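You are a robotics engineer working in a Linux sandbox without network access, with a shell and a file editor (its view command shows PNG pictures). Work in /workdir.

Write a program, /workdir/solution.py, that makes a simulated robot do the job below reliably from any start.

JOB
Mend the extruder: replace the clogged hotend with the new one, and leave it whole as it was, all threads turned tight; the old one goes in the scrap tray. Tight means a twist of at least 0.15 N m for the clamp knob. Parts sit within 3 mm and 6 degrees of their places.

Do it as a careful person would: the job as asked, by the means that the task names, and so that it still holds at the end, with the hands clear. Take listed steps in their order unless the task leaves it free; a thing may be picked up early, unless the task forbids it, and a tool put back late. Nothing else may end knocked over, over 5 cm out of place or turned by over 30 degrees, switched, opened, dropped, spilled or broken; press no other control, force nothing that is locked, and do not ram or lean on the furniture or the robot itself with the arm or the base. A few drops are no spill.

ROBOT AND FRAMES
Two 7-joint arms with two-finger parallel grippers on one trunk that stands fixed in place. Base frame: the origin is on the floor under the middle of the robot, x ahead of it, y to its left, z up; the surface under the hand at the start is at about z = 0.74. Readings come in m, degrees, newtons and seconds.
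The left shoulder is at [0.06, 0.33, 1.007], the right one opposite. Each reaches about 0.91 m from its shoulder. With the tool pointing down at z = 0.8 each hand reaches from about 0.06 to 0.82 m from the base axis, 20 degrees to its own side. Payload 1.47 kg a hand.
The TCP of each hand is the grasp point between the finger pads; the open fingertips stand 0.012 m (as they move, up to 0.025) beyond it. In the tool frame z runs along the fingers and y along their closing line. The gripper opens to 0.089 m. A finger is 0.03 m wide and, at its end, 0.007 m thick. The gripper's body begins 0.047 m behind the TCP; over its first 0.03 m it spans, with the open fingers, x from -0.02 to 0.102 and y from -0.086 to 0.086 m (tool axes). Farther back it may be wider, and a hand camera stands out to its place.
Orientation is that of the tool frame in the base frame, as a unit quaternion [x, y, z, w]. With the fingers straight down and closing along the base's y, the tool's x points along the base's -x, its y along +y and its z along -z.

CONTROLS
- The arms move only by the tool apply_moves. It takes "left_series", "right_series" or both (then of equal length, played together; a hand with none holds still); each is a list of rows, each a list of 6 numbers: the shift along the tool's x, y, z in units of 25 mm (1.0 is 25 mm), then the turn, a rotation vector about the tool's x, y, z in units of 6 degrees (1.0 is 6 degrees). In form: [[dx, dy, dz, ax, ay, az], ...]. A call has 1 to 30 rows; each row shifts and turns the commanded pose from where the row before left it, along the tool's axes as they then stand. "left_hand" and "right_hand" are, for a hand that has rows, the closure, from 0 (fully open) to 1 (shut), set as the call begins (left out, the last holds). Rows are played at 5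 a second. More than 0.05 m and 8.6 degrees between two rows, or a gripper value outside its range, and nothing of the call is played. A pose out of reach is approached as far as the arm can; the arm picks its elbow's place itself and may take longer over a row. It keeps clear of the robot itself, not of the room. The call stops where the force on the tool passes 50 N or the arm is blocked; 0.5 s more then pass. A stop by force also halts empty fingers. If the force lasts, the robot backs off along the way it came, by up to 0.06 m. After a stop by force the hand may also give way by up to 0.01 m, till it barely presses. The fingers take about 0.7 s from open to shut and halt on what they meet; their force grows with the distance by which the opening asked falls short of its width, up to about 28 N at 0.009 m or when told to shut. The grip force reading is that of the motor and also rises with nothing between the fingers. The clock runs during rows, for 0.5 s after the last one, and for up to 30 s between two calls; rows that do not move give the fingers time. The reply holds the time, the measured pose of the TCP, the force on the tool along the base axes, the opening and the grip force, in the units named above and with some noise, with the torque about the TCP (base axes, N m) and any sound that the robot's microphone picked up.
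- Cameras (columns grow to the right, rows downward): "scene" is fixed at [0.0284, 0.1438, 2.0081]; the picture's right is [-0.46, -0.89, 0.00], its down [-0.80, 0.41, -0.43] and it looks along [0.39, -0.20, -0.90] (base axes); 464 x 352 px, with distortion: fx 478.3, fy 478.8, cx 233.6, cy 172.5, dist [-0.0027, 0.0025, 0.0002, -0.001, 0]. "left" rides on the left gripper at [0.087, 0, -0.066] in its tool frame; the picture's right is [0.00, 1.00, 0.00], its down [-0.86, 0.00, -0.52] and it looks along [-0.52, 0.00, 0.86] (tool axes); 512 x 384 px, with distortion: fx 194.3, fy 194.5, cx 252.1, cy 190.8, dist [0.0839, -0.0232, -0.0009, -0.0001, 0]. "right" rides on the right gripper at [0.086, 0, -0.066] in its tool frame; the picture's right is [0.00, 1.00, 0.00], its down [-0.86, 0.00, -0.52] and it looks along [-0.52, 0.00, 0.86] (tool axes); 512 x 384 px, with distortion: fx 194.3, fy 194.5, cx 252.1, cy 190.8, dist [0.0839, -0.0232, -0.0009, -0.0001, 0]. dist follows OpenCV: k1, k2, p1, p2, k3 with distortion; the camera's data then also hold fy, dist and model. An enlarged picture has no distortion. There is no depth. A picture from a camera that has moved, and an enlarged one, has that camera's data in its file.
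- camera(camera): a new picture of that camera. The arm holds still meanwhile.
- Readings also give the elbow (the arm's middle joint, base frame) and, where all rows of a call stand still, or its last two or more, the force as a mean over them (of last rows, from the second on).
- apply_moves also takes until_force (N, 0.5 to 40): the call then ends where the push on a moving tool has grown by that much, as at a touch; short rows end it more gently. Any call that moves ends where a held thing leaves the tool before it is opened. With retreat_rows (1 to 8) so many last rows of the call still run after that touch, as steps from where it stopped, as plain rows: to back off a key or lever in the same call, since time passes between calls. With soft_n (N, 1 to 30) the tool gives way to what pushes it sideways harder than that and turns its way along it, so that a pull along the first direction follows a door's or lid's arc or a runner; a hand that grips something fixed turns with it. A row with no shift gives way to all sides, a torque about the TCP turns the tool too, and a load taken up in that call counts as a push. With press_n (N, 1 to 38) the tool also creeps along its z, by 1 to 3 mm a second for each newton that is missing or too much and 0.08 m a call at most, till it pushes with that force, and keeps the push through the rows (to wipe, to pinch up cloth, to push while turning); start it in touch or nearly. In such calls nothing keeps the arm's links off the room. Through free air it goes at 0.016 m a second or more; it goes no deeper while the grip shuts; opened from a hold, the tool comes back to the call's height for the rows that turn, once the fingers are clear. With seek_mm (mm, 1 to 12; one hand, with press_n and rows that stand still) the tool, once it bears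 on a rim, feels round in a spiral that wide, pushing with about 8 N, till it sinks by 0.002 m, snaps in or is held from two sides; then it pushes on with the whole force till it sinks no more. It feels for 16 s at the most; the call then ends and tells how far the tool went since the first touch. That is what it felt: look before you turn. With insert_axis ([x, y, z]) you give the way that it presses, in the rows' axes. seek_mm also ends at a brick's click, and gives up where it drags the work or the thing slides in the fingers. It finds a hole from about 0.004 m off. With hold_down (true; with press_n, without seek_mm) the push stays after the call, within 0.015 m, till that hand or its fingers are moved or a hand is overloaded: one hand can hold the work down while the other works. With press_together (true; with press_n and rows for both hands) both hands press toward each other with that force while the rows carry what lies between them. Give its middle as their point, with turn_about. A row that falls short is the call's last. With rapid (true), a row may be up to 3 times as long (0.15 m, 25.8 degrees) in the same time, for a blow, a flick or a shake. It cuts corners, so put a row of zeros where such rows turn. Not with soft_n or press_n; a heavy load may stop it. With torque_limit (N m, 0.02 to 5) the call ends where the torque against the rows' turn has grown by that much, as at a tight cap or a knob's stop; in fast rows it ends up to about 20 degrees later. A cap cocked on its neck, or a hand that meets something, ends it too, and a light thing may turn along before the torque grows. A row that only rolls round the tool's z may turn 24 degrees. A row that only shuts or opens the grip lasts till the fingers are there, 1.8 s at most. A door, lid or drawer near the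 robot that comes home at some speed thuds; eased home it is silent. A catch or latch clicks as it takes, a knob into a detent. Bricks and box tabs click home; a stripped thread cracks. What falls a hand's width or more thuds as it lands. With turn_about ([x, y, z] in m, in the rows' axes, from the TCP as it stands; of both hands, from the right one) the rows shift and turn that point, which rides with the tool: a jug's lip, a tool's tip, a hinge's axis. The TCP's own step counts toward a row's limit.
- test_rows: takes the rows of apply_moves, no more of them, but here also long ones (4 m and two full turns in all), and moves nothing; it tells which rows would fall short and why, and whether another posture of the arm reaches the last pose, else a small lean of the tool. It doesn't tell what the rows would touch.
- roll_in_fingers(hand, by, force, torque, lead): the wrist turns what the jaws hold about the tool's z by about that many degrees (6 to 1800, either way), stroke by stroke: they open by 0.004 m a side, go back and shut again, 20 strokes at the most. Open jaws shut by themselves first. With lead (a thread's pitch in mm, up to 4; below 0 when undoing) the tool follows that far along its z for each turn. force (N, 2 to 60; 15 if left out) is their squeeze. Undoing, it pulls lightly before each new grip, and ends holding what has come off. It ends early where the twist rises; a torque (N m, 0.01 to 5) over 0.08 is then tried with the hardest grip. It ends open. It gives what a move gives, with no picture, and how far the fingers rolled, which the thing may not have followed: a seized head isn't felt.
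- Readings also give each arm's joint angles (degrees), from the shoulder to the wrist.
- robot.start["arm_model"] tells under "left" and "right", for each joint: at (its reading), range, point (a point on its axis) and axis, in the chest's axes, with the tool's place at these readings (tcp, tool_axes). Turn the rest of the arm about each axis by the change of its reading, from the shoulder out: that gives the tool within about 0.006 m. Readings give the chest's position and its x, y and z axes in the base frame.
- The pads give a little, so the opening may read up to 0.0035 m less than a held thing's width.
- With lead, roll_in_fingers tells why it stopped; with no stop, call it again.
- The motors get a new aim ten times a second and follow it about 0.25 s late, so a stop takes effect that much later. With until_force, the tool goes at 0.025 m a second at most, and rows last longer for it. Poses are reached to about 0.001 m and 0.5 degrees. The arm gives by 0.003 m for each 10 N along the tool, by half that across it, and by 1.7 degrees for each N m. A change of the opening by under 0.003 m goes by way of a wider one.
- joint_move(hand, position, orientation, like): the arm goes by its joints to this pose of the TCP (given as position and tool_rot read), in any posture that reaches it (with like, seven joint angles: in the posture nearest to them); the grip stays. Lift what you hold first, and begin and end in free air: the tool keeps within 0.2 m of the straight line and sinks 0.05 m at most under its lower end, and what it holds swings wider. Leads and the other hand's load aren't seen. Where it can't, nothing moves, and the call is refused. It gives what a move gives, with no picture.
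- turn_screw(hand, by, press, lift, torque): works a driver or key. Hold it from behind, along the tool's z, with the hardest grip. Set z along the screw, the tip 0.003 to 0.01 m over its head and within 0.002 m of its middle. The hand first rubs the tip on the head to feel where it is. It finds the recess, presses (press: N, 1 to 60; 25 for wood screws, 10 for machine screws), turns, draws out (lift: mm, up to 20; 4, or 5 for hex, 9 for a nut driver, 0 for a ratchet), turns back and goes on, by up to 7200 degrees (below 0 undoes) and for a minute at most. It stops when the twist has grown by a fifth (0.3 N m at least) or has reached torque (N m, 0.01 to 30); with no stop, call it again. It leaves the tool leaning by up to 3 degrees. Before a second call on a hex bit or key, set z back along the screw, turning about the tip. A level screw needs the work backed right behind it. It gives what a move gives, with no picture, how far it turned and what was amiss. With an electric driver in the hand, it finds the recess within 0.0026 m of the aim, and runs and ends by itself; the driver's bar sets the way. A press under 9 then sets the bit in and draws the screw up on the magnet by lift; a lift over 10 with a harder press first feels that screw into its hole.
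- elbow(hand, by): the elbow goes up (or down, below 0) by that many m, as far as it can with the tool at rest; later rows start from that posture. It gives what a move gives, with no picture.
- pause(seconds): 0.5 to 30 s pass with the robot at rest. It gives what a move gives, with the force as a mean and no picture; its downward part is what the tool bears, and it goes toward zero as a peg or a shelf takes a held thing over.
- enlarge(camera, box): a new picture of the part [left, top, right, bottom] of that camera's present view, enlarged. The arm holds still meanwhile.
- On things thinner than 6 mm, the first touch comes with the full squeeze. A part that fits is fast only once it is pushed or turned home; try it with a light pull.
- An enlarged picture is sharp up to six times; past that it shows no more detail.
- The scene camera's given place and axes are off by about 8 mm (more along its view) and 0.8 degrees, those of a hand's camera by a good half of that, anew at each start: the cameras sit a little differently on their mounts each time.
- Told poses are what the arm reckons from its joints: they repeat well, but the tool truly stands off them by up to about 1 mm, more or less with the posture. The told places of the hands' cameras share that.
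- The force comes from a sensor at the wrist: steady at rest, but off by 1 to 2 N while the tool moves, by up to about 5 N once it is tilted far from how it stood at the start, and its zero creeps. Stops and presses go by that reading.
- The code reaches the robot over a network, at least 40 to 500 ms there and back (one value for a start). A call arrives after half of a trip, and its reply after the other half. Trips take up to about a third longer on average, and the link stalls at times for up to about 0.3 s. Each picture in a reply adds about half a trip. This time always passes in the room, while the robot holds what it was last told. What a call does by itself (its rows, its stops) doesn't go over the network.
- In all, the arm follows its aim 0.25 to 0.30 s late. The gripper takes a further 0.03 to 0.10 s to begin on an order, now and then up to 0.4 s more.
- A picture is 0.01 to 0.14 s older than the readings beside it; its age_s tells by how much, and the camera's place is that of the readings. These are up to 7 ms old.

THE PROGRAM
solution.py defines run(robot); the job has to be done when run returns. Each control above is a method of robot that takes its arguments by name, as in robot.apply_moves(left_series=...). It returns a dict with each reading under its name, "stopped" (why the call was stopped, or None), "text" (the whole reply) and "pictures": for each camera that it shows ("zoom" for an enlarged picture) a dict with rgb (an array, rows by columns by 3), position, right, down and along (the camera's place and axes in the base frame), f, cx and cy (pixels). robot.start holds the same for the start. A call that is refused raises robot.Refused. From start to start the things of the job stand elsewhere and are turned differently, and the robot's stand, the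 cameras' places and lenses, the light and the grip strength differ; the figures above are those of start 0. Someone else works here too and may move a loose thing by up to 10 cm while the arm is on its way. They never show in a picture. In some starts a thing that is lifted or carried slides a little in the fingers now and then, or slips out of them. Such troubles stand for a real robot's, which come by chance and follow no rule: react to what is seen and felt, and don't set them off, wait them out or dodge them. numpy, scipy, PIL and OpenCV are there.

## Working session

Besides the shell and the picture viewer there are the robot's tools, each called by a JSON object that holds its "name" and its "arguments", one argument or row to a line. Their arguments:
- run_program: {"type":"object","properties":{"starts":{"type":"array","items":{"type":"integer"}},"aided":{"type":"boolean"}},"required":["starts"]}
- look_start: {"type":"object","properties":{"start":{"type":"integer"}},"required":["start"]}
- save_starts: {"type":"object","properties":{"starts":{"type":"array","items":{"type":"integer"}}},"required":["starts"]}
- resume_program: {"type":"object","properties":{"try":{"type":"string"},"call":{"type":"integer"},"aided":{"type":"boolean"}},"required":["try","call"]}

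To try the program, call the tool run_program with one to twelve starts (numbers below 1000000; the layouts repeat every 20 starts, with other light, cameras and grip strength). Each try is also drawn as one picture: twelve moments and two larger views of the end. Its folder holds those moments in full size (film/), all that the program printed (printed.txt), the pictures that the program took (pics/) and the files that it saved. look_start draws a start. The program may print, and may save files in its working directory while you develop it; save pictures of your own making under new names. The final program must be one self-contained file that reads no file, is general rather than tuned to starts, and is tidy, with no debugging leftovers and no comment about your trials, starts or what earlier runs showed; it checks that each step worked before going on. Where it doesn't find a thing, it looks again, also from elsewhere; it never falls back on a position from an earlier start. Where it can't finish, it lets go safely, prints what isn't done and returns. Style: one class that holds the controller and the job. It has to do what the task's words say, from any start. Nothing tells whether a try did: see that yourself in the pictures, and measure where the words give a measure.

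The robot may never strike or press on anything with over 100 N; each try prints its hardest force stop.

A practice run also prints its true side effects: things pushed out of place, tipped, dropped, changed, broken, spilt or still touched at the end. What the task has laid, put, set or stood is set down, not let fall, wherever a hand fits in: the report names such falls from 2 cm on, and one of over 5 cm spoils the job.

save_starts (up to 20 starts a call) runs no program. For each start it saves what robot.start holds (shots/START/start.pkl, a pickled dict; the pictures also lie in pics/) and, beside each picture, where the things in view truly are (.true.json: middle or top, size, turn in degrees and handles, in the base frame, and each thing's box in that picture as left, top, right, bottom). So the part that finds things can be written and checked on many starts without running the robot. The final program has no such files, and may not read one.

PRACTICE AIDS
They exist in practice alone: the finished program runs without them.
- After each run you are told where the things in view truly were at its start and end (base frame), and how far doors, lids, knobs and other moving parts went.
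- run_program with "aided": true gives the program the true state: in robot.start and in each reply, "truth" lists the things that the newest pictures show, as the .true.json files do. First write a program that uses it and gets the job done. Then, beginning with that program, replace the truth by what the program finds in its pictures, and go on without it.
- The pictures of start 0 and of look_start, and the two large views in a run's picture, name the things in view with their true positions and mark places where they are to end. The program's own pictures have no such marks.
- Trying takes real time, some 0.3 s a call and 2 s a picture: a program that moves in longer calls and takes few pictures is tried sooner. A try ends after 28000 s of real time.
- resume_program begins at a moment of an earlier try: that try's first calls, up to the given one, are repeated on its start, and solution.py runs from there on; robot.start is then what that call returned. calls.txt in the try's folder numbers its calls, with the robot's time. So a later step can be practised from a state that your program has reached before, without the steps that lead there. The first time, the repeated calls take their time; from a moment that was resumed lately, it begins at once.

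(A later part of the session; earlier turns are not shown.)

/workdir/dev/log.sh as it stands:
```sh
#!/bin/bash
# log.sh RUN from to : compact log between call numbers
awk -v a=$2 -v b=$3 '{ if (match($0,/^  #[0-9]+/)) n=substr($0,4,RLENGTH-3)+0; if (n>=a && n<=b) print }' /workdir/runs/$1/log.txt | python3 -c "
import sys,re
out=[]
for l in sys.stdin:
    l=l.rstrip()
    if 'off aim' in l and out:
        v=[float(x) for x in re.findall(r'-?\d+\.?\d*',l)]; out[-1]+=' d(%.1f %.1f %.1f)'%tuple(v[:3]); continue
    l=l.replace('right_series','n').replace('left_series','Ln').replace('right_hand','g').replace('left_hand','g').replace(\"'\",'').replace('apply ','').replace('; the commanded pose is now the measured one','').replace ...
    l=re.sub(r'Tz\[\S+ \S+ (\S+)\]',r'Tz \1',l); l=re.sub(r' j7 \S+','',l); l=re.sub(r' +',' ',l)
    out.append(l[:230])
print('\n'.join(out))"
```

```bash
cd /workdir; dev/log.sh 007_start3 151 219 | grep -v "^> \(is_at\|lower\|see\|put\|come_to\)" | grep -v "^< \(see\|is_at False\)" | sed 's/the force on the tool changed by as much as was asked.*got/touch/'
```

```text
 #151 t358 {g: 0.606 n: 5} p[606.7 -85.4 837.5] F[0.2 -0.6 0.6] Tz 0.0 gap35.2/0.0 d(-0.3 -0.2 -0.5)
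 fit(0.0s) left knob #152: edge 0.90 cover 0.69 [606.7 -85.3 703.9 | 137.2 0.0 0.0]
> pick right left knob (after call 152)
 #153 t362 {uf: 4 n: 13} p[606.2 -85.9 776.6] F[0.0 -0.2 0.7] Tz 0.02 gap35.2/0.0 d(-0.5 -0.6 -0.2)
< lower -0.00024315243958983324
 #154 t364 {g: 0.876 n: 1} p[606.6 -85.1 777.2] F[0.1 0.0 1.4] Tz 0.01 gap22.0/28.0 mean[0.01 -0.26 1.06] d(-0.1 0.2 0.4)
 #155 t366 {uf: 12 n: 7} p[606.4 -85.5 811.3] F[0.3 -0.5 0.7] Tz 0.01 gap22.0/28.0 d(-0.3 -0.2 0.1)
> seat right left knob (after call 155)
 #156 t370 {rapid: True n: 15} p[578.9 -167.1 828.6] F[0.3 -0.3 0.3] Tz 0.01 gap22.0/28.0 d(-0.5 0.2 -0.0)
> line_up right left knob (after call 156)
 fit(0.0s) left knob #157: edge 0.70 cover 0.79 [578.9 -166.8 755.4 | 140.2 -0.0 -0.1]
 fit(0.1s) body #157: edge 0.94 cover 0.88 [555.8 -184.7 739.5 | -52.8 -0.1 0.0]
< line_up True
 #158 t373 {uf: 3 n: 5} p[578.7 -168.1 818.2] F[0.1 -0.5 0.8] Tz 0.02 gap22.0/28.0 STOP row 5 : touch d(-0.1 -0.7 2.1)
< lower 8.385975512281707e-05
> screw_on right left knob (after call 158)
 #159 t378 {torque_limit: 0.08 g: 0.786 rapid: True n: 15} p[579.4 -167.5 816.8] F[0.1 -0.2 -2.0] Tz 0.01 gap22.0/12.0 d(-0.2 0.1 -1.4)
 #160 t382 {g: 0.606 n: 14} p[578.6 -167.0 812.0] F[0.5 -0.4 0.5] Tz 0.01 gap34.3/0.0 d(-0.2 0.2 -0.5)
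 #161 t388 {torque_limit: 0.08 g: 0.786 n: 15} p[578.4 -167.0 811.6] F[0.3 -0.7 0.0] Tz 0.01 gap22.9/11.0 d(-0.4 0.2 -0.9)
 #162 t392 {g: 0.606 n: 14} p[578.1 -166.3 813.1] F[0.2 -0.1 0.5] Tz 0.0 gap34.8/0.0 d(-0.7 0.9 0.6)
 #163 t396 {torque_limit: 0.08 g: 0.786 n: 15} p[578.7 -167.1 811.8] F[-0.3 -0.4 0.6] Tz -0.02 gap22.0/10.0 d(-0.1 0.1 -0.7)
 #164 t401 {g: 0.606 n: 14} p[579.0 -166.9 812.1] F[0.3 -0.3 0.9] Tz 0.01 gap34.8/0.0 d(0.2 0.3 -0.4)
 #165 t407 {torque_limit: 0.08 g: 0.786 n: 15} p[579.1 -167.6 811.8] F[0.2 -0.1 -0.5] Tz -0.02 gap22.9/14.0 d(0.3 -0.4 -0.7)
 #166 t411 {g: 0.606 n: 14} p[578.9 -167.1 813.2] F[0.1 -0.6 0.6] Tz 0.01 gap34.8/0.0 d(0.1 0.1 0.7)
 #167 t415 {torque_limit: 0.08 g: 0.786 n: 15} p[578.8 -166.5 812.1] F[0.2 -0.2 0.5] Tz -0.01 gap22.4/13.0 d(-0.0 0.7 -0.4)
 #168 t419 {g: 0.606 n: 14} p[579.3 -167.8 813.7] F[0.1 -0.4 0.7] Tz 0.01 gap34.8/0.0 d(0.5 -0.6 1.2)
 #169 t425 {torque_limit: 0.08 g: 0.786 n: 15} p[578.9 -166.5 811.8] F[0.2 -0.5 0.8] Tz 0.02 gap22.4/11.0 d(0.1 0.7 -0.7)
 #170 t430 {g: 0.606 n: 14} p[579.2 -166.6 812.1] F[0.3 -0.6 0.6] Tz 0.01 gap34.8/0.0 d(0.4 0.6 -0.4)
 #171 t435 {torque_limit: 0.08 g: 0.786 n: 15} p[578.8 -167.5 812.1] F[0.0 -0.3 0.1] Tz 0.0 gap22.9/14.0 d(-0.0 -0.3 -0.4)
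 #172 t440 {g: 0.606 n: 14} p[578.3 -166.8 813.2] F[0.1 -0.3 0.4] Tz 0.01 gap35.2/0.0 d(-0.5 0.4 0.7)
 #173 t443 {torque_limit: 0.08 g: 0.786 n: 15} p[578.4 -168.0 812.6] F[0.9 -0.7 1.5] Tz 0.0 gap22.0/11.0 STOP row 11 : the torque grew by the amount asked d(-0.4 -0.8 0.1)
> tighten right left knob (after call 173)
 #174 t446 {g: 0.606 n: 3} p[578.9 -166.4 811.6] F[0.0 -0.1 0.8] Tz 0.01 gap34.8/0.0 d(0.1 0.8 -0.9)
 #175 t454 {torque_limit: 0.2 g: 0.876 n: 28} p[580.4 -166.6 811.4] F[-1.2 -0.4 2.2] Tz -0.01 gap22.0/28.0 STOP row 21 : the torque grew by the amount asked d(1.6 0.6 -1.1)
 #176 t455 pause {seconds: 0.5} p[580.6 -166.6 811.4] F[-0.1 -0.4 0.6] Tz 0.01 gap22.0/28.0 mean[-0.2 -0.36 0.85]
 #177 t457 {g: 0.606 n: 1} p[580.7 -166.6 811.4] F[0.4 -0.2 0.6] Tz 0.01 gap35.2/0.0 mean[0.26 -0.26 0.61] d(0.3 0.0 0.0)
 #178 t459 {g: 0.606 n: 5} p[579.5 -167.4 837.5] F[0.4 -0.3 0.4] Tz 0.0 gap35.2/0.0 d(0.7 -0.2 -0.5)
 fit(0.1s) body #179: edge 0.06 cover 0.22 [556.5 -185.6 739.7 | -52.5 -0.0 0.0]
 search(1.0s) body #179: edge 0.84 cover 0.81 [552.3 -163.5 739.4 | -95.8 0.2 -0.1]
 fit(0.0s) left knob #179: edge 0.89 cover 0.81 [581.3 -166.8 739.7 | -95.8 -0.0 0.0]
< is_at True
> bring right knob seat (after call 179)
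 #180 t463 {g: 0.606 n: 6} p[450.8 -221.5 837.2] F[0.1 -0.3 0.5] Tz 0.0 gap35.2/0.0 d(0.1 -0.3 -0.8)
 fit(0.0s) right knob #181: edge 0.93 cover 0.81 [450.7 -221.3 703.9 | 145.0 0.0 0.0]
> pick right right knob (after call 181)
 #182 t467 {uf: 4 n: 13} p[451.4 -221.3 776.8] F[0.1 -0.2 0.7] Tz 0.01 gap35.2/0.0 d(0.7 0.0 -0.0)
< lower -4.315243958974424e-05
 #183 t469 {g: 0.876 n: 1} p[451.5 -221.3 776.9] F[0.0 -0.2 0.9] Tz 0.01 gap22.0/28.0 mean[0.0 -0.26 0.87] d(0.8 0.0 0.1)
 #184 t471 {uf: 12 n: 7} p[451.0 -221.0 810.8] F[0.2 -0.5 0.6] Tz 0.01 gap22.0/28.0 d(0.3 0.3 -0.1)
> seat right right knob (after call 184)
 #185 t476 {rapid: True n: 17} p[523.9 -160.5 840.7] F[0.0 -0.2 0.4] Tz 0.0 gap22.0/28.0 d(0.4 -0.0 0.3)
> line_up right right knob (after call 185)
 fit(0.0s) right knob #186: edge 0.57 cover 0.82 [524.1 -160.3 767.6 | 143.2 -0.1 -0.3]
 fit(0.0s) right knob #186: edge 0.95 cover 0.81 [519.5 -156.6 768.3 | 143.2 -6.7 -0.3]
 fit(0.1s) body #186: edge 0.95 cover 0.85 [552.6 -163.3 739.6 | -96.1 -0.0 0.0]
< line_up True
 #187 t478 {uf: 3 n: 4} p[521.9 -158.6 824.1] F[0.2 -0.3 0.5] Tz 0.02 gap22.0/28.0 d(0.4 0.1 -0.2)
< lower -0.0001745565378532543
> line_up right right knob (after call 187)
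 fit(0.0s) right knob #188: edge 0.95 cover 0.70 [524.3 -160.0 751.7 | 143.1 -0.1 0.0]
 fit(0.1s) body #188: edge 0.94 cover 0.86 [552.7 -163.6 739.4 | -96.1 0.0 0.0]
< line_up True
 #189 t481 {uf: 3 n: 4} p[521.8 -158.4 820.5] F[0.3 -0.2 1.1] Tz 0.01 gap22.0/28.0 STOP row 3 : touch d(0.5 0.6 5.2)
 #190 t482 {uf: 3 n: 3} p[521.6 -158.8 820.5] F[0.1 -0.3 0.9] Tz 0.01 gap22.0/28.0 STOP row 2 : touch d(0.2 0.2 5.2)
< lower 0.00324077738581785
> seat right right knob (after call 190)
 #191 t484 {n: 4} p[521.0 -159.5 840.1] F[0.2 -0.3 0.4] Tz 0.01 gap22.0/28.0 d(-0.3 -0.5 0.2)
> line_up right right knob (after call 191)
 fit(0.0s) right knob #192: edge 0.97 cover 0.73 [523.6 -160.7 767.6 | 142.3 -0.0 -0.1]
 fit(0.1s) body #192: edge 0.95 cover 0.84 [552.6 -163.5 739.4 | -96.1 -0.0 0.0]
< line_up True
 #193 t486 {uf: 3 n: 4} p[520.6 -159.9 824.0] F[0.3 -0.3 1.1] Tz 0.01 gap22.0/28.0 d(-0.5 -0.7 -0.2)
< lower -0.0002316384054501519
> line_up right right knob (after call 193)
 fit(0.0s) right knob #194: edge 0.93 cover 0.68 [523.2 -160.9 751.1 | 142.4 0.0 -0.2]
 fit(0.1s) body #194: edge 0.92 cover 0.88 [552.8 -163.5 739.4 | -96.1 -0.0 0.0]
< line_up True
 #195 t489 {uf: 3 n: 4} p[520.3 -159.8 817.9] F[0.6 -0.3 -3.0] Tz 0.01 gap22.0/28.0 STOP row 4 : touch d(-1.3 -0.6 2.1)
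< lower 7.160289062635439e-05
> screw_on right right knob (after call 195)
 #196 t494 {torque_limit: 0.08 g: 0.786 rapid: True n: 15} p[522.5 -164.4 819.3] F[0.2 -0.6 -2.6] Tz 0.04 gap22.0/12.0 d(0.2 -0.7 1.4)
 #197 t498 {g: 0.606 n: 14} p[524.8 -160.2 815.0] F[0.3 -0.3 0.8] Tz 0.02 gap35.6/0.0 d(0.8 0.2 2.5)
 #198 t503 {torque_limit: 0.08 g: 0.786 n: 15} p[524.5 -161.1 814.8] F[0.4 -0.4 -0.2] Tz 0.02 gap22.9/13.0 d(0.5 -0.7 2.3)
 #199 t508 {g: 0.606 n: 14} p[524.7 -161.0 815.1] F[0.1 -0.4 0.8] Tz 0.01 gap35.2/0.0 d(0.7 -0.6 2.6)
 #200 t514 {torque_limit: 0.08 g: 0.786 n: 15} p[524.4 -161.0 814.8] F[0.2 -0.4 -0.4] Tz 0.01 gap22.0/10.0 d(0.4 -0.6 2.3)
 #201 t519 {g: 0.606 n: 14} p[525.2 -160.6 815.2] F[0.4 -0.3 0.9] Tz 0.01 gap35.6/0.0 d(1.2 -0.2 2.7)
 #202 t525 {torque_limit: 0.08 g: 0.786 n: 15} p[524.5 -161.1 814.9] F[0.3 -0.4 0.0] Tz 0.02 gap22.9/13.0 d(0.5 -0.7 2.4)
 #203 t530 {g: 0.606 n: 14} p[524.9 -160.7 814.7] F[0.3 -0.3 0.6] Tz 0.01 gap35.2/0.0 d(0.9 -0.3 2.2)
 #204 t536 {torque_limit: 0.08 g: 0.786 n: 15} p[525.2 -160.3 814.8] F[0.1 -0.4 0.1] Tz -0.01 gap22.4/13.0 d(1.2 0.1 2.3)
 #205 t540 {g: 0.606 n: 14} p[524.7 -160.5 815.3] F[0.4 0.0 0.9] Tz 0.01 gap34.8/0.0 d(0.7 -0.1 2.8)
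 #206 t546 {torque_limit: 0.08 g: 0.786 n: 15} p[525.0 -160.5 815.0] F[0.0 -0.2 -0.1] Tz 0.0 gap22.4/14.0 d(1.0 -0.1 2.5)
 #207 t550 {g: 0.606 n: 14} p[524.5 -160.7 816.2] F[0.0 -0.2 0.8] Tz 0.0 gap34.8/0.0 d(0.5 -0.3 3.7)
 #208 t554 {torque_limit: 0.08 g: 0.786 n: 15} p[525.1 -160.3 815.1] F[-0.5 -0.1 0.4] Tz -0.02 gap22.9/13.0 d(1.1 0.1 2.6)
 #209 t559 {g: 0.606 n: 14} p[524.0 -160.7 815.3] F[0.5 -0.7 0.4] Tz 0.0 gap35.2/0.0 d(0.0 -0.3 2.8)
 #210 t565 {torque_limit: 0.08 g: 0.786 n: 15} p[524.3 -160.4 815.2] F[0.2 -0.7 -0.1] Tz 0.01 gap22.0/11.0 d(0.3 0.0 2.7)
 #211 t570 {g: 0.606 n: 14} p[525.2 -160.8 815.2] F[0.4 -0.3 0.5] Tz 0.01 gap35.6/0.0 d(1.2 -0.4 2.7)
 #212 t574 {torque_limit: 0.08 g: 0.786 n: 15} p[524.7 -160.7 814.7] F[1.3 -0.8 0.8] Tz 0.0 gap22.0/12.0 STOP row 13 : the torque grew by the amount asked d(0.7 -0.3 2.2)
> tighten right right knob (after call 212)
 #213 t576 {g: 0.606 n: 5} p[523.5 -160.0 812.9] F[0.4 -0.6 0.6] Tz 0.0 gap34.8/0.0 d(-0.5 0.4 0.4)
 #214 t580 {torque_limit: 0.2 g: 0.876 n: 28} p[524.9 -159.8 812.6] F[0.3 -0.9 0.9] Tz -0.02 gap22.9/28.0 STOP row 8 : the torque grew by the amount asked d(0.9 0.6 0.1)
 #215 t582 pause {seconds: 0.5} p[524.9 -159.8 812.6] F[-0.4 -1.4 0.7] Tz -0.01 gap22.9/28.0 mean[-0.22 -1.24 0.59]
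 #216 t583 {g: 0.606 n: 1} p[524.9 -159.7 812.6] F[0.3 -0.4 0.5] Tz 0.01 gap35.6/0.0 mean[0.22 -0.63 0.41] d(0.0 0.1 0.0)
 #217 t585 {g: 0.606 n: 5} p[524.2 -160.1 837.7] F[0.5 -0.4 0.7] Tz 0.0 gap35.6/0.0 d(0.2 0.3 -0.3)
 fit(0.1s) body #218: edge 0.08 cover 0.24 [553.0 -164.2 739.7 | -94.4 -0.0 0.0]
 search(0.6s) body #218: edge 0.86 cover 0.83 [548.5 -141.9 739.7 | -49.5 0.0 0.0]
 fit(0.0s) right knob #218: edge 0.84 cover 0.61 [526.6 -160.6 739.7 | -49.5 -0.1 0.0]
< is_at True
The extruder is mended and the old hotend lies in the scrap tray.
 #219 t589 {n: 4} p[524.4 -160.6 899.4] F[0.2 -0.5 0.7] Tz 0.0 gap35.6/0.0 d(0.4 -0.2 -0.6)
```

```bash
cd /workdir; dev/log.sh 007_start7 73 80 | cut -c1-220; grep -n "bring left knob seat" runs/007_start9/log.txt; n=$(grep "bring left knob seat" runs/007_start9/log.txt | grep -o "[0-9]\+"); dev/log.sh 007_start9 $n $((n+42)) | grep -v "^> \(is_at\|lower\|see\|put\|come_to\)" | grep -v "^< \(see\|is_at False\)" | sed 's/the force on the tool changed by as much as was asked.*got/touch/' | awk '!/n: 14} p/' | cut -c1-170
```

```text
 #73 t197 {uf: 12 n: 6} p[643.8 -177.3 839.9] F[-0.6 -0.1 -0.3] Tz 0.0 gap22.4/27.0 d(-0.4 -0.5 0.2)
> put right right knob aside (after call 73)
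> set_aside right right knob right (after call 73)
 #74 t200 {n: 10} p[639.3 -175.1 828.5] F[-0.7 0.0 0.1] Tz 0.01 gap22.4/27.0 STOP row 4 : the arm was blocked (forearm on something outside) d(24.4 110.0 22.1)
Stopped: the right arm did not get where it had to go (row 4 : the arm was blocked (forearm on something outside)).
Not done: the right knob has not been taken off.
Not done: the shroud has not been taken off.
Not done: the clamp has not been taken off.
Not done: the old hotend has not been put in the scrap tray.
Not done: the new hotend has not been fitted.
Not done: the clamp has not been fitted.
Not done: the shroud has not been fitted.
Not done: the left knob has not been fitted.
Not done: the right knob has not been fitted.
> set_aside right right knob right (after call 74)
 #75 t202 {n: 10} p[634.6 -194.0 824.4] F[-0.2 0.0 0.4] Tz 0.01 gap22.4/27.0 STOP row 4 : the arm was blocked (forearm on something outside) d(19.7 91.0 18.0)
The right knob could not be set aside: the right arm did not get where it had to go (row 4 : the arm was blocked (forearm on something outside)).
> lower right (after call 75)
 #76 t204 {uf: 3 n: 11} p[634.7 -193.0 809.3] F[-1.1 -0.1 1.6] Tz 0.01 gap22.4/27.0 STOP row 6 : the force on the tool changed by as much as was asked; the commanded pose now lies on the rows line as far along as the too
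 #77 t205 {uf: 3 n: 8} p[634.5 -193.1 809.3] F[0.3 0.1 1.3] Tz 0.0 gap22.4/27.0 STOP row 2 : the force on the tool changed by as much as was asked; the commanded pose now lies on the rows line as far along as the tool go
< lower 0.0368783205978549
 #78 t206 {g: 0.606 n: 1} p[634.1 -193.0 808.6] F[-0.2 -0.2 1.0] Tz 0.01 gap35.4/0.0 mean[0.01 0.21 1.0] d(-0.4 0.1 -0.7)
 #79 t208 {n: 5} p[634.4 -194.5 900.0] F[-0.3 0.1 -0.2] Tz 0.01 gap35.4/0.0 d(-0.1 -1.4 -0.0)
544:> bring left knob seat (after call 187)
 #188 t352 {g: 0.606 n: 5} p[618.1 -60.4 838.1] F[-0.3 -0.2 -0.2] Tz 0.02 gap35.2/0.0 d(-1.6 -0.3 0.1)
 fit(0.0s) left knob #189: edge 0.90 cover 0.87 [619.1 -60.4 704.0 | 149.9 0.0 -0.0]
> pick right left knob (after call 189)
 #190 t355 {uf: 4 n: 13} p[618.0 -60.9 777.2] F[-0.4 -0.5 0.0] Tz 0.0 gap35.2/0.0 d(-1.1 -0.5 0.4)
< lower 0.0003568475604102117
 #191 t356 {g: 0.876 n: 1} p[618.0 -61.0 777.1] F[-0.4 -0.5 -0.3] Tz 0.01 gap22.4/28.0 mean[-0.4 -0.44 -0.23] d(-1.1 -0.6 0.3)
 #192 t358 {uf: 12 n: 7} p[617.8 -60.3 812.0] F[-0.2 -0.2 -0.4] Tz 0.0 gap22.4/28.0 d(-1.3 0.1 0.9)
> seat right left knob (after call 192)
 #193 t361 {rapid: True n: 10} p[702.2 -105.1 829.3] F[-0.4 -0.2 -0.2] Tz 0.0 gap22.4/28.0 d(-0.7 -0.1 0.6)
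> line_up right left knob (after call 193)
 fit(0.0s) left knob #194: edge 0.70 cover 0.83 [700.9 -103.9 755.8 | 142.4 -0.2 -0.1]
 fit(0.1s) body #194: edge 0.98 cover 0.94 [706.0 -133.4 739.4 | 7.2 0.0 0.0]
< line_up True
 #195 t362 {uf: 3 n: 5} p[702.6 -105.6 817.2] F[-1.6 -0.4 1.0] Tz 0.0 gap22.4/28.0 d(-1.0 -0.0 0.8)
< lower -0.0011827176678820273
> screw_on right left knob (after call 195)
 #196 t368 {torque_limit: 0.08 g: 0.786 rapid: True n: 15} p[702.8 -104.5 816.7] F[0.4 0.4 0.5] Tz -0.02 gap22.1/12.0 d(-0.9 -0.7 0.3)
 #198 t375 {torque_limit: 0.08 g: 0.786 n: 15} p[701.3 -104.7 812.4] F[-0.4 0.0 0.2] Tz 0.0 gap22.7/14.0 d(-1.1 -0.1 -0.1)
 #200 t384 {torque_limit: 0.08 g: 0.786 n: 15} p[701.9 -105.3 812.2] F[-0.7 -0.1 -0.2] Tz -0.01 gap22.4/13.0 d(-0.5 -0.7 -0.3)
 #202 t392 {torque_limit: 0.08 g: 0.786 n: 15} p[701.8 -105.0 813.7] F[-0.6 -0.4 1.4] Tz 0.01 gap22.4/14.0 d(-0.6 -0.4 1.2)
 #204 t400 {torque_limit: 0.08 g: 0.786 n: 15} p[701.9 -104.9 812.5] F[0.0 -0.3 -0.4] Tz 0.01 gap22.7/14.0 d(-0.5 -0.3 -0.0)
 #206 t410 {torque_limit: 0.08 g: 0.786 n: 15} p[702.1 -105.3 812.4] F[0.0 0.5 0.2] Tz 0.02 gap22.1/10.0 d(-0.3 -0.7 -0.1)
 #208 t419 {torque_limit: 0.08 g: 0.786 n: 15} p[701.3 -104.3 812.5] F[-0.3 -0.1 -0.3] Tz 0.02 gap22.7/13.0 d(-1.1 0.3 -0.0)
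 #210 t426 {torque_limit: 0.08 g: 0.786 n: 15} p[701.4 -106.0 812.3] F[-0.1 -0.1 -0.1] Tz 0.0 gap22.1/12.0 STOP row 10 : the torque grew by the amount asked d(-1.0 -1.4 -
> tighten right left knob (after call 210)
 #211 t428 {g: 0.606 n: 3} p[702.3 -104.5 812.4] F[0.0 0.0 -0.4] Tz 0.0 gap35.5/0.0 d(-0.1 0.1 -0.1)
 #212 t439 {torque_limit: 0.2 g: 0.876 n: 28} p[702.5 -104.7 812.3] F[-0.3 0.0 -0.4] Tz 0.01 gap22.1/28.0 d(0.1 -0.1 -0.2)
 #213 t440 pause {seconds: 0.5} p[702.7 -104.2 812.9] F[-0.6 -0.1 -0.4] Tz 0.0 gap22.1/28.0 mean[-0.49 -0.2 -0.33]
 #214 t442 {g: 0.606 n: 1} p[702.7 -104.1 812.9] F[-0.4 -0.2 -0.3] Tz 0.01 gap35.2/0.0 mean[-0.47 -0.17 -1.37] d(0.3 0.5 0.4)
 #215 t444 {g: 0.606 n: 5} p[703.0 -103.8 837.9] F[-0.2 -0.1 -0.3] Tz 0.01 gap35.2/0.0 d(0.6 0.8 -0.1)
 fit(0.1s) body #216: edge 0.04 cover 0.27 [707.1 -133.6 739.7 | 1.7 -0.0 0.0]
 search(0.6s) body #216: edge 0.75 cover 0.80 [679.5 -122.7 739.7 | -50.9 -0.1 -0.2]
 fit(0.0s) left knob #216: edge 0.86 cover 0.74 [702.2 -104.1 739.5 | -50.9 -0.0 -0.1]
> pick right left knob (after call 216)
 #217 t447 {uf: 4 n: 6} p[702.5 -103.1 812.4] F[-0.1 0.0 -0.4] Tz 0.02 gap35.2/0.0 d(0.2 0.9 0.0)
< lower 2.0980864044006786e-05
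> unscrew right left knob (after call 217)
 #218 t448 {g: 0.606 n: 5} p[702.7 -104.1 812.2] F[-0.6 -0.3 -0.7] Tz 0.02 gap35.2/0.0 d(0.4 -0.1 -0.2)
 #219 t452 {g: 0.876 n: 15} p[703.3 -103.9 812.7] F[1.1 -1.2 1.5] Tz 0.02 gap22.7/28.0 d(1.0 0.1 0.3)
 #221 t460 {g: 0.876 n: 15} p[702.6 -103.3 812.7] F[-0.5 -0.5 2.7] Tz 0.0 gap22.4/28.0 d(0.3 0.7 0.3)
 #223 t467 {g: 0.876 n: 15} p[702.7 -103.1 812.5] F[-0.1 0.0 1.1] Tz 0.03 gap22.4/28.0 d(0.4 0.9 0.1)
 #225 t475 {g: 0.876 n: 15} p[702.4 -103.1 813.0] F[-1.3 -0.2 2.0] Tz 0.03 gap22.7/28.0 d(0.1 0.9 0.6)
 #227 t482 {g: 0.876 n: 15} p[702.5 -103.1 812.5] F[-0.5 0.0 2.7] Tz 0.0 gap22.1/28.0 d(0.2 0.9 0.1)
 #229 t490 {g: 0.876 n: 15} p[702.7 -103.2 812.3] F[0.0 -0.1 0.6] Tz 0.03 gap22.7/28.0 d(0.4 0.8 -0.1)
```

View /workdir/runs/007_start7/film.png

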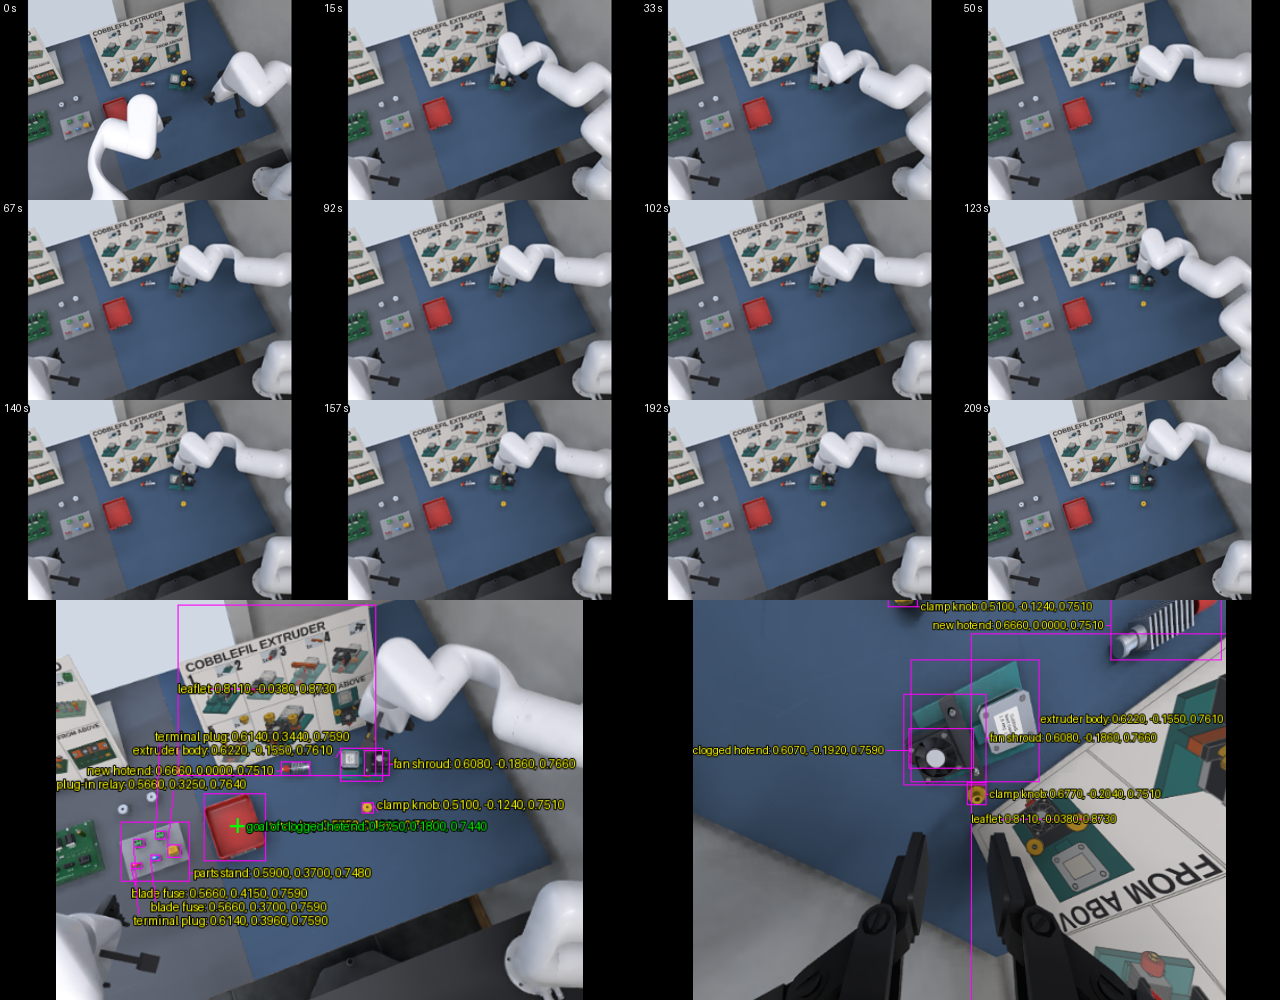

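```bash
cd /workdir; cat dev/p1_model.py; cat dev/build.sh; cat dev/debug.py
```

```text
"""Swap the extruder's clogged hotend for the new one.

The knobs, the fan shroud and the clamp come off and are set aside, the old hotend goes in the scrap tray,
and everything goes back together round the new one. Things are found by fitting simple solid models to
the hand cameras' pictures. Poses are 4 x 4 matrices in metres; the models are drawn in millimetres.
"""
from types import SimpleNamespace as Record

import cv2
import numpy as np
from numpy.linalg import inv, norm
from scipy import ndimage
from scipy.optimize import least_squares
from scipy.spatial.transform import Rotation

MM = 0.001
DEG = np.pi / 180
TABLE = 0.74
SHOULDER = {"left": np.array([0.06, 0.33]), "right": np.array([0.06, -0.33])}
REACH = 0.70                # from the shoulder, with the fingers pointing down
ROLL = (15, 303)            # the hand's yaw against the arm's bearing that the last joint allows
HOVER = TABLE + 0.098       # a height of the TCP at which the fingers pass over everything on the mat
LEAN = 0.45                 # the leaflet behind the work stands back by this much of the height
ROW = np.array([25 * MM] * 3 + [6 * DEG] * 3)
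GIVE = 0.3 * MM             # of the arm along the tool, for each newton
WIDEST = 0.0888             # the fingers' full opening
FIRM = 12 * MM              # the fingers squeeze hardest when asked to shut this much more than they can
THREAD = 5.2 * MM           # how far a knob rises on its stud before it is free
TIGHT = 0.20                # N m that a knob has to bear: the 0.15 asked for and a margin for the sensor
FIN = 3.2                   # mm from one of the hotend's fins to the next
CELL, MAP_CORNER, MAP_SIZE = 0.005, np.array([0.1, -0.9]), (190, 300)

# Each material's usual tone (red against blue, green against both, lightness) and its spread.
MATERIALS = {
    "mat": ((-0.33, 0.00, 2.78), (0.06, 0.035, 0.22)),
    "teal": ((-0.49, 0.25, 2.65), (0.14, 0.075, 0.28)),
    "orange": ((0.80, 0.03, 2.72), (0.20, 0.08, 0.32)),
    "yellow": ((0.88, 0.36, 2.97), (0.24, 0.11, 0.25)),
    "red": ((0.68, -0.38, 2.72), (0.24, 0.10, 0.30)),
    "black": ((-0.07, 0.00, 2.30), (0.09, 0.05, 0.28)),
    "steel": ((-0.05, -0.01, 3.10), (0.09, 0.04, 0.32)),
    "grey": ((-0.02, -0.01, 2.80), (0.13, 0.05, 0.50)),
    "tarnish": ((0.13, -0.02, 2.85), (0.10, 0.06, 0.28)),
    "shade": ((-0.05, 0.00, 2.55), (0.14, 0.06, 0.38)),
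    "burnt": ((0.30, -0.03, 2.25), (0.28, 0.08, 0.30)),
    "hole": ((0.90, 0.10, 2.25), (0.40, 0.30, 0.30)),
    "hand": ((-0.05, 0.00, 2.20), (0.10, 0.05, 0.30)),
}
MATERIAL = {name: i for i, name in enumerate(MATERIALS)}
TONES, SPREADS = np.array(list(MATERIALS.values()), np.float32).transpose(1, 0, 2)
TO_TONE = np.array([[0.707, 0, -0.707], [-0.408, 0.816, -0.408], [0.2, 0.2, 0.2]], np.float32)
MAT_RGB = np.array([70, 92, 120])
CELLS = np.indices(MAP_SIZE).reshape(2, -1).T * CELL + MAP_CORNER
GRIPPER = MM * np.array([(x, y * side, -47) for x, y in ((105, 30), (30, 86), (-25, 86)) for side in (-1, 1)])


def pose(place=(0, 0, 0), turn=(0, 0, 0)):
    """A pose from a place and a rotation vector or matrix."""
    T = np.eye(4)
    T[:3, :3] = turn if np.ndim(turn) == 2 else Rotation.from_rotvec(turn).as_matrix()
    T[:3, 3] = place
    return T


def offset(T):
    """The six numbers of a pose: its place and its rotation vector."""
    return np.r_[T[:3, 3], Rotation.from_matrix(T[:3, :3]).as_rotvec()]


def apply(T, points):
    return np.asarray(points) @ T[:3, :3].T + T[:3, 3]


def raised(T, by):
    return pose((0, 0, by)) @ T


def spin(degrees):
    return pose(turn=(0, 0, degrees * DEG))


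def downward(place, yaw):
    """The tool with its fingers straight down; at yaw 0 its camera is on the robot's side."""
    return pose(place) @ spin(yaw) @ np.diag([-1.0, 1, -1, 1])


def heading(T):
    """The tool's yaw in degrees."""
    return np.degrees(np.arctan2(-T[1, 0], -T[0, 0]))


def bearing(hand, place):
    x, y = place[:2] - SHOULDER[hand]
    return np.degrees(np.arctan2(y, x))


def roll(hand, T):
    return (heading(T) - bearing(hand, T[:3, 3])) % 360


def wrapped(degrees):
    return (degrees + 180) % 360 - 180


def fingertip(gap):
    """How far the fingertips stand beyond the TCP at this opening."""
    return np.sqrt(0.055 ** 2 - (gap / 2 - 0.009) ** 2) - 0.0296


def box(x, y, z, material, ends=None, cut=0):
    """An upright box, with its four upright edges cut off by `cut`."""
    (a, b), (c, d) = sorted(x), sorted(y)
    outline = [(a + cut, c), (b - cut, c), (b, c + cut), (b, d - cut), (b - cut, d), (a + cut, d), (a, d - cut),
               (a, c + cut)]
    return np.array(outline if cut else outline[::2], float), z, material, ends or material, False


def disc(x, y, radius, z, material):
    """An upright cylinder."""
    angle = np.arange(20) * np.pi / 10
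    return np.c_[np.cos(angle), np.sin(angle)] * radius * 1.008 + (x, y), z, material, material, True


def model(solids, frame=np.eye(4)):
    """Convex solids as the planes of their faces and points along their edges."""
    planes, materials, first, samples = [], [], [], []
    for outline, (low, high), side, ends, smooth in solids:
        k, n = len(planes), len(outline)
        first.append(k)
        materials += [MATERIAL[side]] * n + [MATERIAL[ends]] * 2
        for i, (p, q) in enumerate(zip(outline, np.roll(outline, -1, axis=0))):
            out = np.array([q[1] - p[1], p[0] - q[0]]) / norm(q - p)
            planes.append((*out, 0, out @ p))
            edges = [((*p, high), (*q, high), n + 1, False)]
            if high - low > 1:
                edges += [((*p, low), (*q, low), n, False), ((*p, low), (*p, high), (i - 1) % n, smooth)]
            for a, b, other, outline_only in edges:
                along = np.subtract(b, a)
                count = max(1, round(norm(along) / 1.5))
                samples += [(*(a + along * (j + 0.5) / count), *along / norm(along), k + i, k + other, outline_only)
                            for j in range(count)]
        planes += [(0, 0, -1, -low), (0, 0, 1, high)]
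    planes, samples = np.array(planes, float), np.array(samples)
    normals, points = planes[:, :3] @ frame[:3, :3].T, apply(frame, samples[:, :3] * MM)
    middle = (points.min(0) + points.max(0)) / 2
    return Record(normals=normals, depths=planes[:, 3] * MM + normals @ frame[:3, 3], materials=np.array(materials),
                  first=first, solid=np.searchsorted(first, np.arange(len(planes)), "right") - 1,
                  points=points, tangents=samples[:, 3:6] @ frame[:3, :3].T,
                  faces=samples[:, 6:8].astype(int), outline_only=samples[:, 8] > 0, middle=middle,
                  radius=norm(points - middle, axis=1).max() + MM, rough=None)


def hotend(metal, sock):
    """The hotend, and with it a rough model without fins, which a fit cannot get one fin wrong."""
    frame = pose((0, 0, 19 * MM), np.array([[0, 0, 1], [1, 0, 0], [0, 1, 0]]))
    solids = [disc(0, 0, 8, (3, 6.5), metal), disc(0, 0, 6, (-3, 3), metal), disc(0, 0, 8, (-7, -3), metal),
              disc(0, 0, 4.8, (-36, -7), "shade"), disc(0, 0, 1.9, (-42, -36), "steel"),
              disc(0, 0, 8, (-55, -41.5), sock)]
    fins = [box((-11, 11), (-11, 11), (-9.85 - FIN * i, -8.3 - FIN * i), metal, "shade") for i in range(9)]
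    rough = [(outline, z, *[sock if side == sock else "grey"] * 2, smooth) for outline, z, side, _, smooth in solids]
    shape = model(solids + fins, frame)
    shape.rough = model(rough + [box((-11, 11), (-11, 11), (-35.45, -8.3), "grey")], frame)
    return shape


def fingers(gap):
    """The fingers in the tool's frame, drawn generously: all that they may hide."""
    inner, tip = gap / 2 / MM, fingertip(gap) / MM
    return model([solid for s in (-1, 1) for solid in (
        box((-16.5, 16.5), (s * (inner - 0.8), s * (inner + 8.5)), (tip - 60, tip + 1.5), "hand"),
        box((-16.5, 16.5), (s * inner, s * (inner + 15)), (tip - 60, tip - 16), "hand"),
        box((-22, 22), (s * (inner - 2), s * 90), (-70, tip - 42), "hand"))])


def part(shape, colour, patch, grip=None, width=0, opening=0, seat=0, turns=360):
    """`colour` marks the part out, in a patch of about so many mm2. It is gripped along its y, `width` wide,
    with the fingertips at `grip` (x, z). It looks the same when turned by `turns` degrees."""
    hold = grip and downward((grip[0] * MM, 0, grip[1] * MM + fingertip(width * MM)), 180)
    return Record(shape=shape, colour=MATERIAL[colour], patch=patch * MM ** 2, hold=hold, width=width * MM,
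                  opening=min(opening * MM, WIDEST), seat=pose((0, seat * MM, 0)), turns=turns)


# All of the extruder's parts are drawn where they sit in it: the origin is on the table midway between
# the studs, and x points to the motor.
BODY = model([box((-39, 63.7), (-39.9, 39.9), (0.3, 8), "teal"), box((8, 20), (-8, 8), (8, 29), "teal"),
              box((20, 62), (-21, 21), (8.4, 14), "steel", cut=3.5),
              box((20.1, 61.9), (-20.9, 20.9), (14, 28.5), "black", cut=4.5),
              box((20, 62), (-21, 21), (28.5, 35), "steel", cut=3.5),
              *(box((-6, 6), (9 * s, 39.9 * s), (8, 19), "teal") for s in (-1, 1)),
              *(disc(0, 29 * s, 2.5, (19, 42.2), "steel") for s in (-1, 1))])
CLAMP = model([box((-6, 6), (-9.3, 9.3), (27.6, 31), "orange"),
               *(box((-6, 6), (9.3 * s, 39.9 * s), (19.1, 31), "orange") for s in (-1, 1)),
               *(disc(0, 29 * s, 3.15, (31, 31.02), "hole") for s in (-1, 1))])
SHROUD = model([box((-6.75, 6.75), (-39.9, 39.9), (31.2, 36), "black"), box((-50.1, -6), (-23, 23), (31, 34), "black"),
                box((-48.4, -8.6), (-20, 20), (34, 44), "black"), disc(-28.5, 0, 8.55, (44, 44.1), "steel"),
                *(box((-50.1, -7), (19.8 * s, 23 * s), (8, 31), "black") for s in (-1, 1)),
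                *(disc(x, y, 2.2, (44, 44.7), "steel") for x in (-12.5, -44.5) for y in (-16, 16))])
KNOB = model([disc(0, 0, 5.5, (36, 46), "yellow"), disc(0, 0, 11.45, (46, 57.6), "yellow"),
              disc(0, 0, 2.35, (57.6, 57.8), "hole")])
TRAY = model([box((-65, 65), (-55, 55), (0, 4), "red", cut=4),
              *(box((62 * s, 65 * s), (-51, 51), (4, 28), "red") for s in (-1, 1)),
              *(box((-61, 61), (52 * s, 55 * s), (4, 28), "red") for s in (-1, 1))])
PARTS = {
    "body": part(BODY, "teal", 3000),
    "tray": part(TRAY, "red", 16000, turns=180),
    "old hotend": part(hotend("tarnish", "burnt"), "tarnish", 700, (-25.5, 15), 22, 36),
    "new hotend": part(hotend("steel", "red"), "red", 250, (-25.5, 15), 22, 36),
    "clamp": part(CLAMP, "orange", 1100, (0, 21), 80, 89, turns=180),
    "shroud": part(SHROUD, "black", 3000, (-28.5, 23), 46, 62),
    "left knob": part(KNOB, "yellow", 550, (0, 47.5), 23, 35, seat=29, turns=0),
    "right knob": part(KNOB, "yellow", 550, (0, 47.5), 23, 35, seat=-29, turns=0),
}
KNOBS = ("left knob", "right knob")
STEPS = ([(name, "aside") for name in (*KNOBS, "shroud", "clamp")] + [("old hotend", "tray")]
         + [(name, "seat") for name in ("new hotend", "clamp", "shroud", *KNOBS)])
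GOALS = {"aside": "taken off", "tray": "put in the scrap tray", "seat": "fitted"}

#!/bin/bash
# build.sh [final | dev [extra files]]
cd /workdir/dev
if [ "$1" = final ]; then cat p1_model.py p2_vision.py p3_motion.py p4_job.py > ../solution.py
else shift; cat p1_model.py p2_vision.py p3_motion.py p4_job.py debug.py "$@" > ../solution.py; fi
python3 -m py_compile ../solution.py && wc -l ../solution.py


# ======================= development only =======================
import builtins, pickle, time, traceback

LOG = open("log.txt", "w")


def print(*a):
    builtins.print(*a, file=LOG, flush=True)
    if a and str(a[0])[:1] not in " <>":
        builtins.print(*a)


class Spy:
    def __init__(self, robot):
        self.inner, self.n, self.start, self.Refused = robot, 0, robot.start, robot.Refused
        self.truth = {}
        self.clock = robot.start.get("clock", 0)

    def __getattr__(self, name):
        def call(**kw):
            r = getattr(self.inner, name)(**kw)
            self.n += 1
            self.clock = r.get("clock", self.clock)
            if r.get("truth") is not None:
                self.truth = r["truth"]
            if name not in ("enlarge", "camera"):
                h = "left" if "left_series" in kw else "right"
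                opts = {k: (len(v) if "series" in k else round(v, 3) if isinstance(v, float) else v) for k, v in kw.items()}
                f = lambda k, d=2, s=1: np.round(np.array(r.get(h + k, np.nan)) * s, d).tolist()
                print(f"  #{self.n} t{self.clock:.0f} {name[:5]} {opts} p{f('_position', 1, 1000)} j7 {r.get(h + '_joint angles', [0] * 7)[6]} F{f('_wrist_force', 1)} Tz{f('_wrist_torque', 3)} gap{f('_finger_gap', 1, 1000)}/{f('_finger_force', 0)}",
                      f"mean{f('_mean force')}" if h + "_mean force" in r else "", f"STOP {r['stopped']}" if r["stopped"] else "",
                      *[l for l in r["text"].splitlines() if "sound" in l.lower() or "heard" in l.lower()])
            return r
        return call


def show(T):
    e = Rotation.from_matrix(T[:3, :3]).as_euler("ZYX", degrees=True)
    return f"[{T[0,3]*1e3:.1f} {T[1,3]*1e3:.1f} {T[2,3]*1e3:.1f} | {e[0]:.1f} {e[1]:.1f} {e[2]:.1f}]"


def overlay(m, view, name, T):
    img = getattr(view, "img", None)
    if img is None:
        img = view.img = np.ascontiguousarray(view.rgb[..., ::-1])
    group = [(s, T @ f) for s, f in m.with_parts(name)]
    e = m.edges(view, group[:1], group[1:] + m.surroundings(name, view), MM)
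    if e is not None:
        for (u, v), miss, st in zip(m.project(view, e.points)[0], e.miss, e.strength):
            good = abs(miss) < max(0.5 * MM, e.pixel) and st > 0.3
            cv2.circle(img, (int(round(u)), int(round(v))), 1, (0, 255, 0) if good else (255, 0, 255), -1)
    return img


def instrument():
    plain = {k: getattr(Mender, k) for k in dir(Mender) if not k.startswith("__")}
    depth = [0]

    def view_from(self, hand, picture):
        view = plain["view_from"](self, hand, picture)
        view.rgb, view.n = picture["rgb"], getattr(self.robot, "n", 0)
        if SAVE_VIEWS:
            pickle.dump(dict(pic={k: v for k, v in picture.items() if k != "rgb"}, png=cv2.imencode(".png", picture["rgb"])[1], hand=hand, state=state(self), truth=self.robot.truth), open(f"v{view.n:03d}{hand[0]}.pkl", "wb"))
        return view

    def report(self, tag, name, view, fit):
        if fit is None:
            print(f"  {tag} {name} #{view.n}: none")
            cv2.imwrite(f"o{view.n:03d}.jpg", getattr(view, "img", view.rgb[..., ::-1]))
            return
        print(f"  {tag} {name} #{view.n}: edge {fit.edge:.2f} cover {fit.cover:.2f} {show(fit.T)}")
        cv2.imwrite(f"o{view.n:03d}.jpg", overlay(self, view, name, fit.T))

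    def nested(key):
        def f(self, name, view, *a, **k):
            depth[0] += 1
            t = time.process_time()
            try:
                r = plain[key](self, name, view, *a, **k)
            finally:
                depth[0] -= 1
            if depth[0] == 0:
                report(self, f"{key}({time.process_time() - t:.1f}s)", name, view, r)
            return r
        return f

    def traced(key):
        def f(self, *a, **k):
            print(f"> {key}", *[x for x in a if isinstance(x, (str, int, float))], f"(after call {self.robot.n})")
            if key in CHECKPOINTS:
                pickle.dump(state(self), open(f"state{self.robot.n:03d}.pkl", "wb"))
            r = plain[key](self, *a, **k)
            if isinstance(r, (bool, float, str, np.floating, np.bool_)):
                print(f"< {key} {r}")
            return r
        return f

    def play(self, hand, poses, *a, **k):
        r = plain["play"](self, hand, poses, *a, **k)
        d = self.tool(hand) @ inv(poses[-1])
        print("       off aim", np.round((self.tool(hand) - poses[-1])[:3, 3] * 1e3, 2), np.round(offset(d)[3:] / DEG, 2))
        return r

    Mender.view_from, Mender.play = view_from, play
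    for key in ("fit", "search", "best_fit"):
        if key in plain:
            setattr(Mender, key, nested(key))
    for key in TRACED:
        if key in plain:
            setattr(Mender, key, traced(key))


def state(m):
    return {k: v for k, v in m.__dict__.items() if k not in ("robot", "reply")} | {"reply": {k: v for k, v in m.reply.items() if k not in ("pictures", "arm_model", "truth")}}


SAVE_VIEWS = True
CHECKPOINTS = ("bring", "screw_on", "tighten", "inspect")
TRACED = CHECKPOINTS + ("survey", "calibrate", "solve_camera", "find", "spot", "come_to", "see", "pick", "unscrew", "put", "set_aside", "scrap", "seat", "line_up", "lower", "is_at", "turn_over")
instrument()
plain_run = globals().get("run")


def run(robot):
    try:
        (globals().get("experiment") or plain_run)(Spy(robot))
    except Exception:
        print(traceback.format_exc())
```

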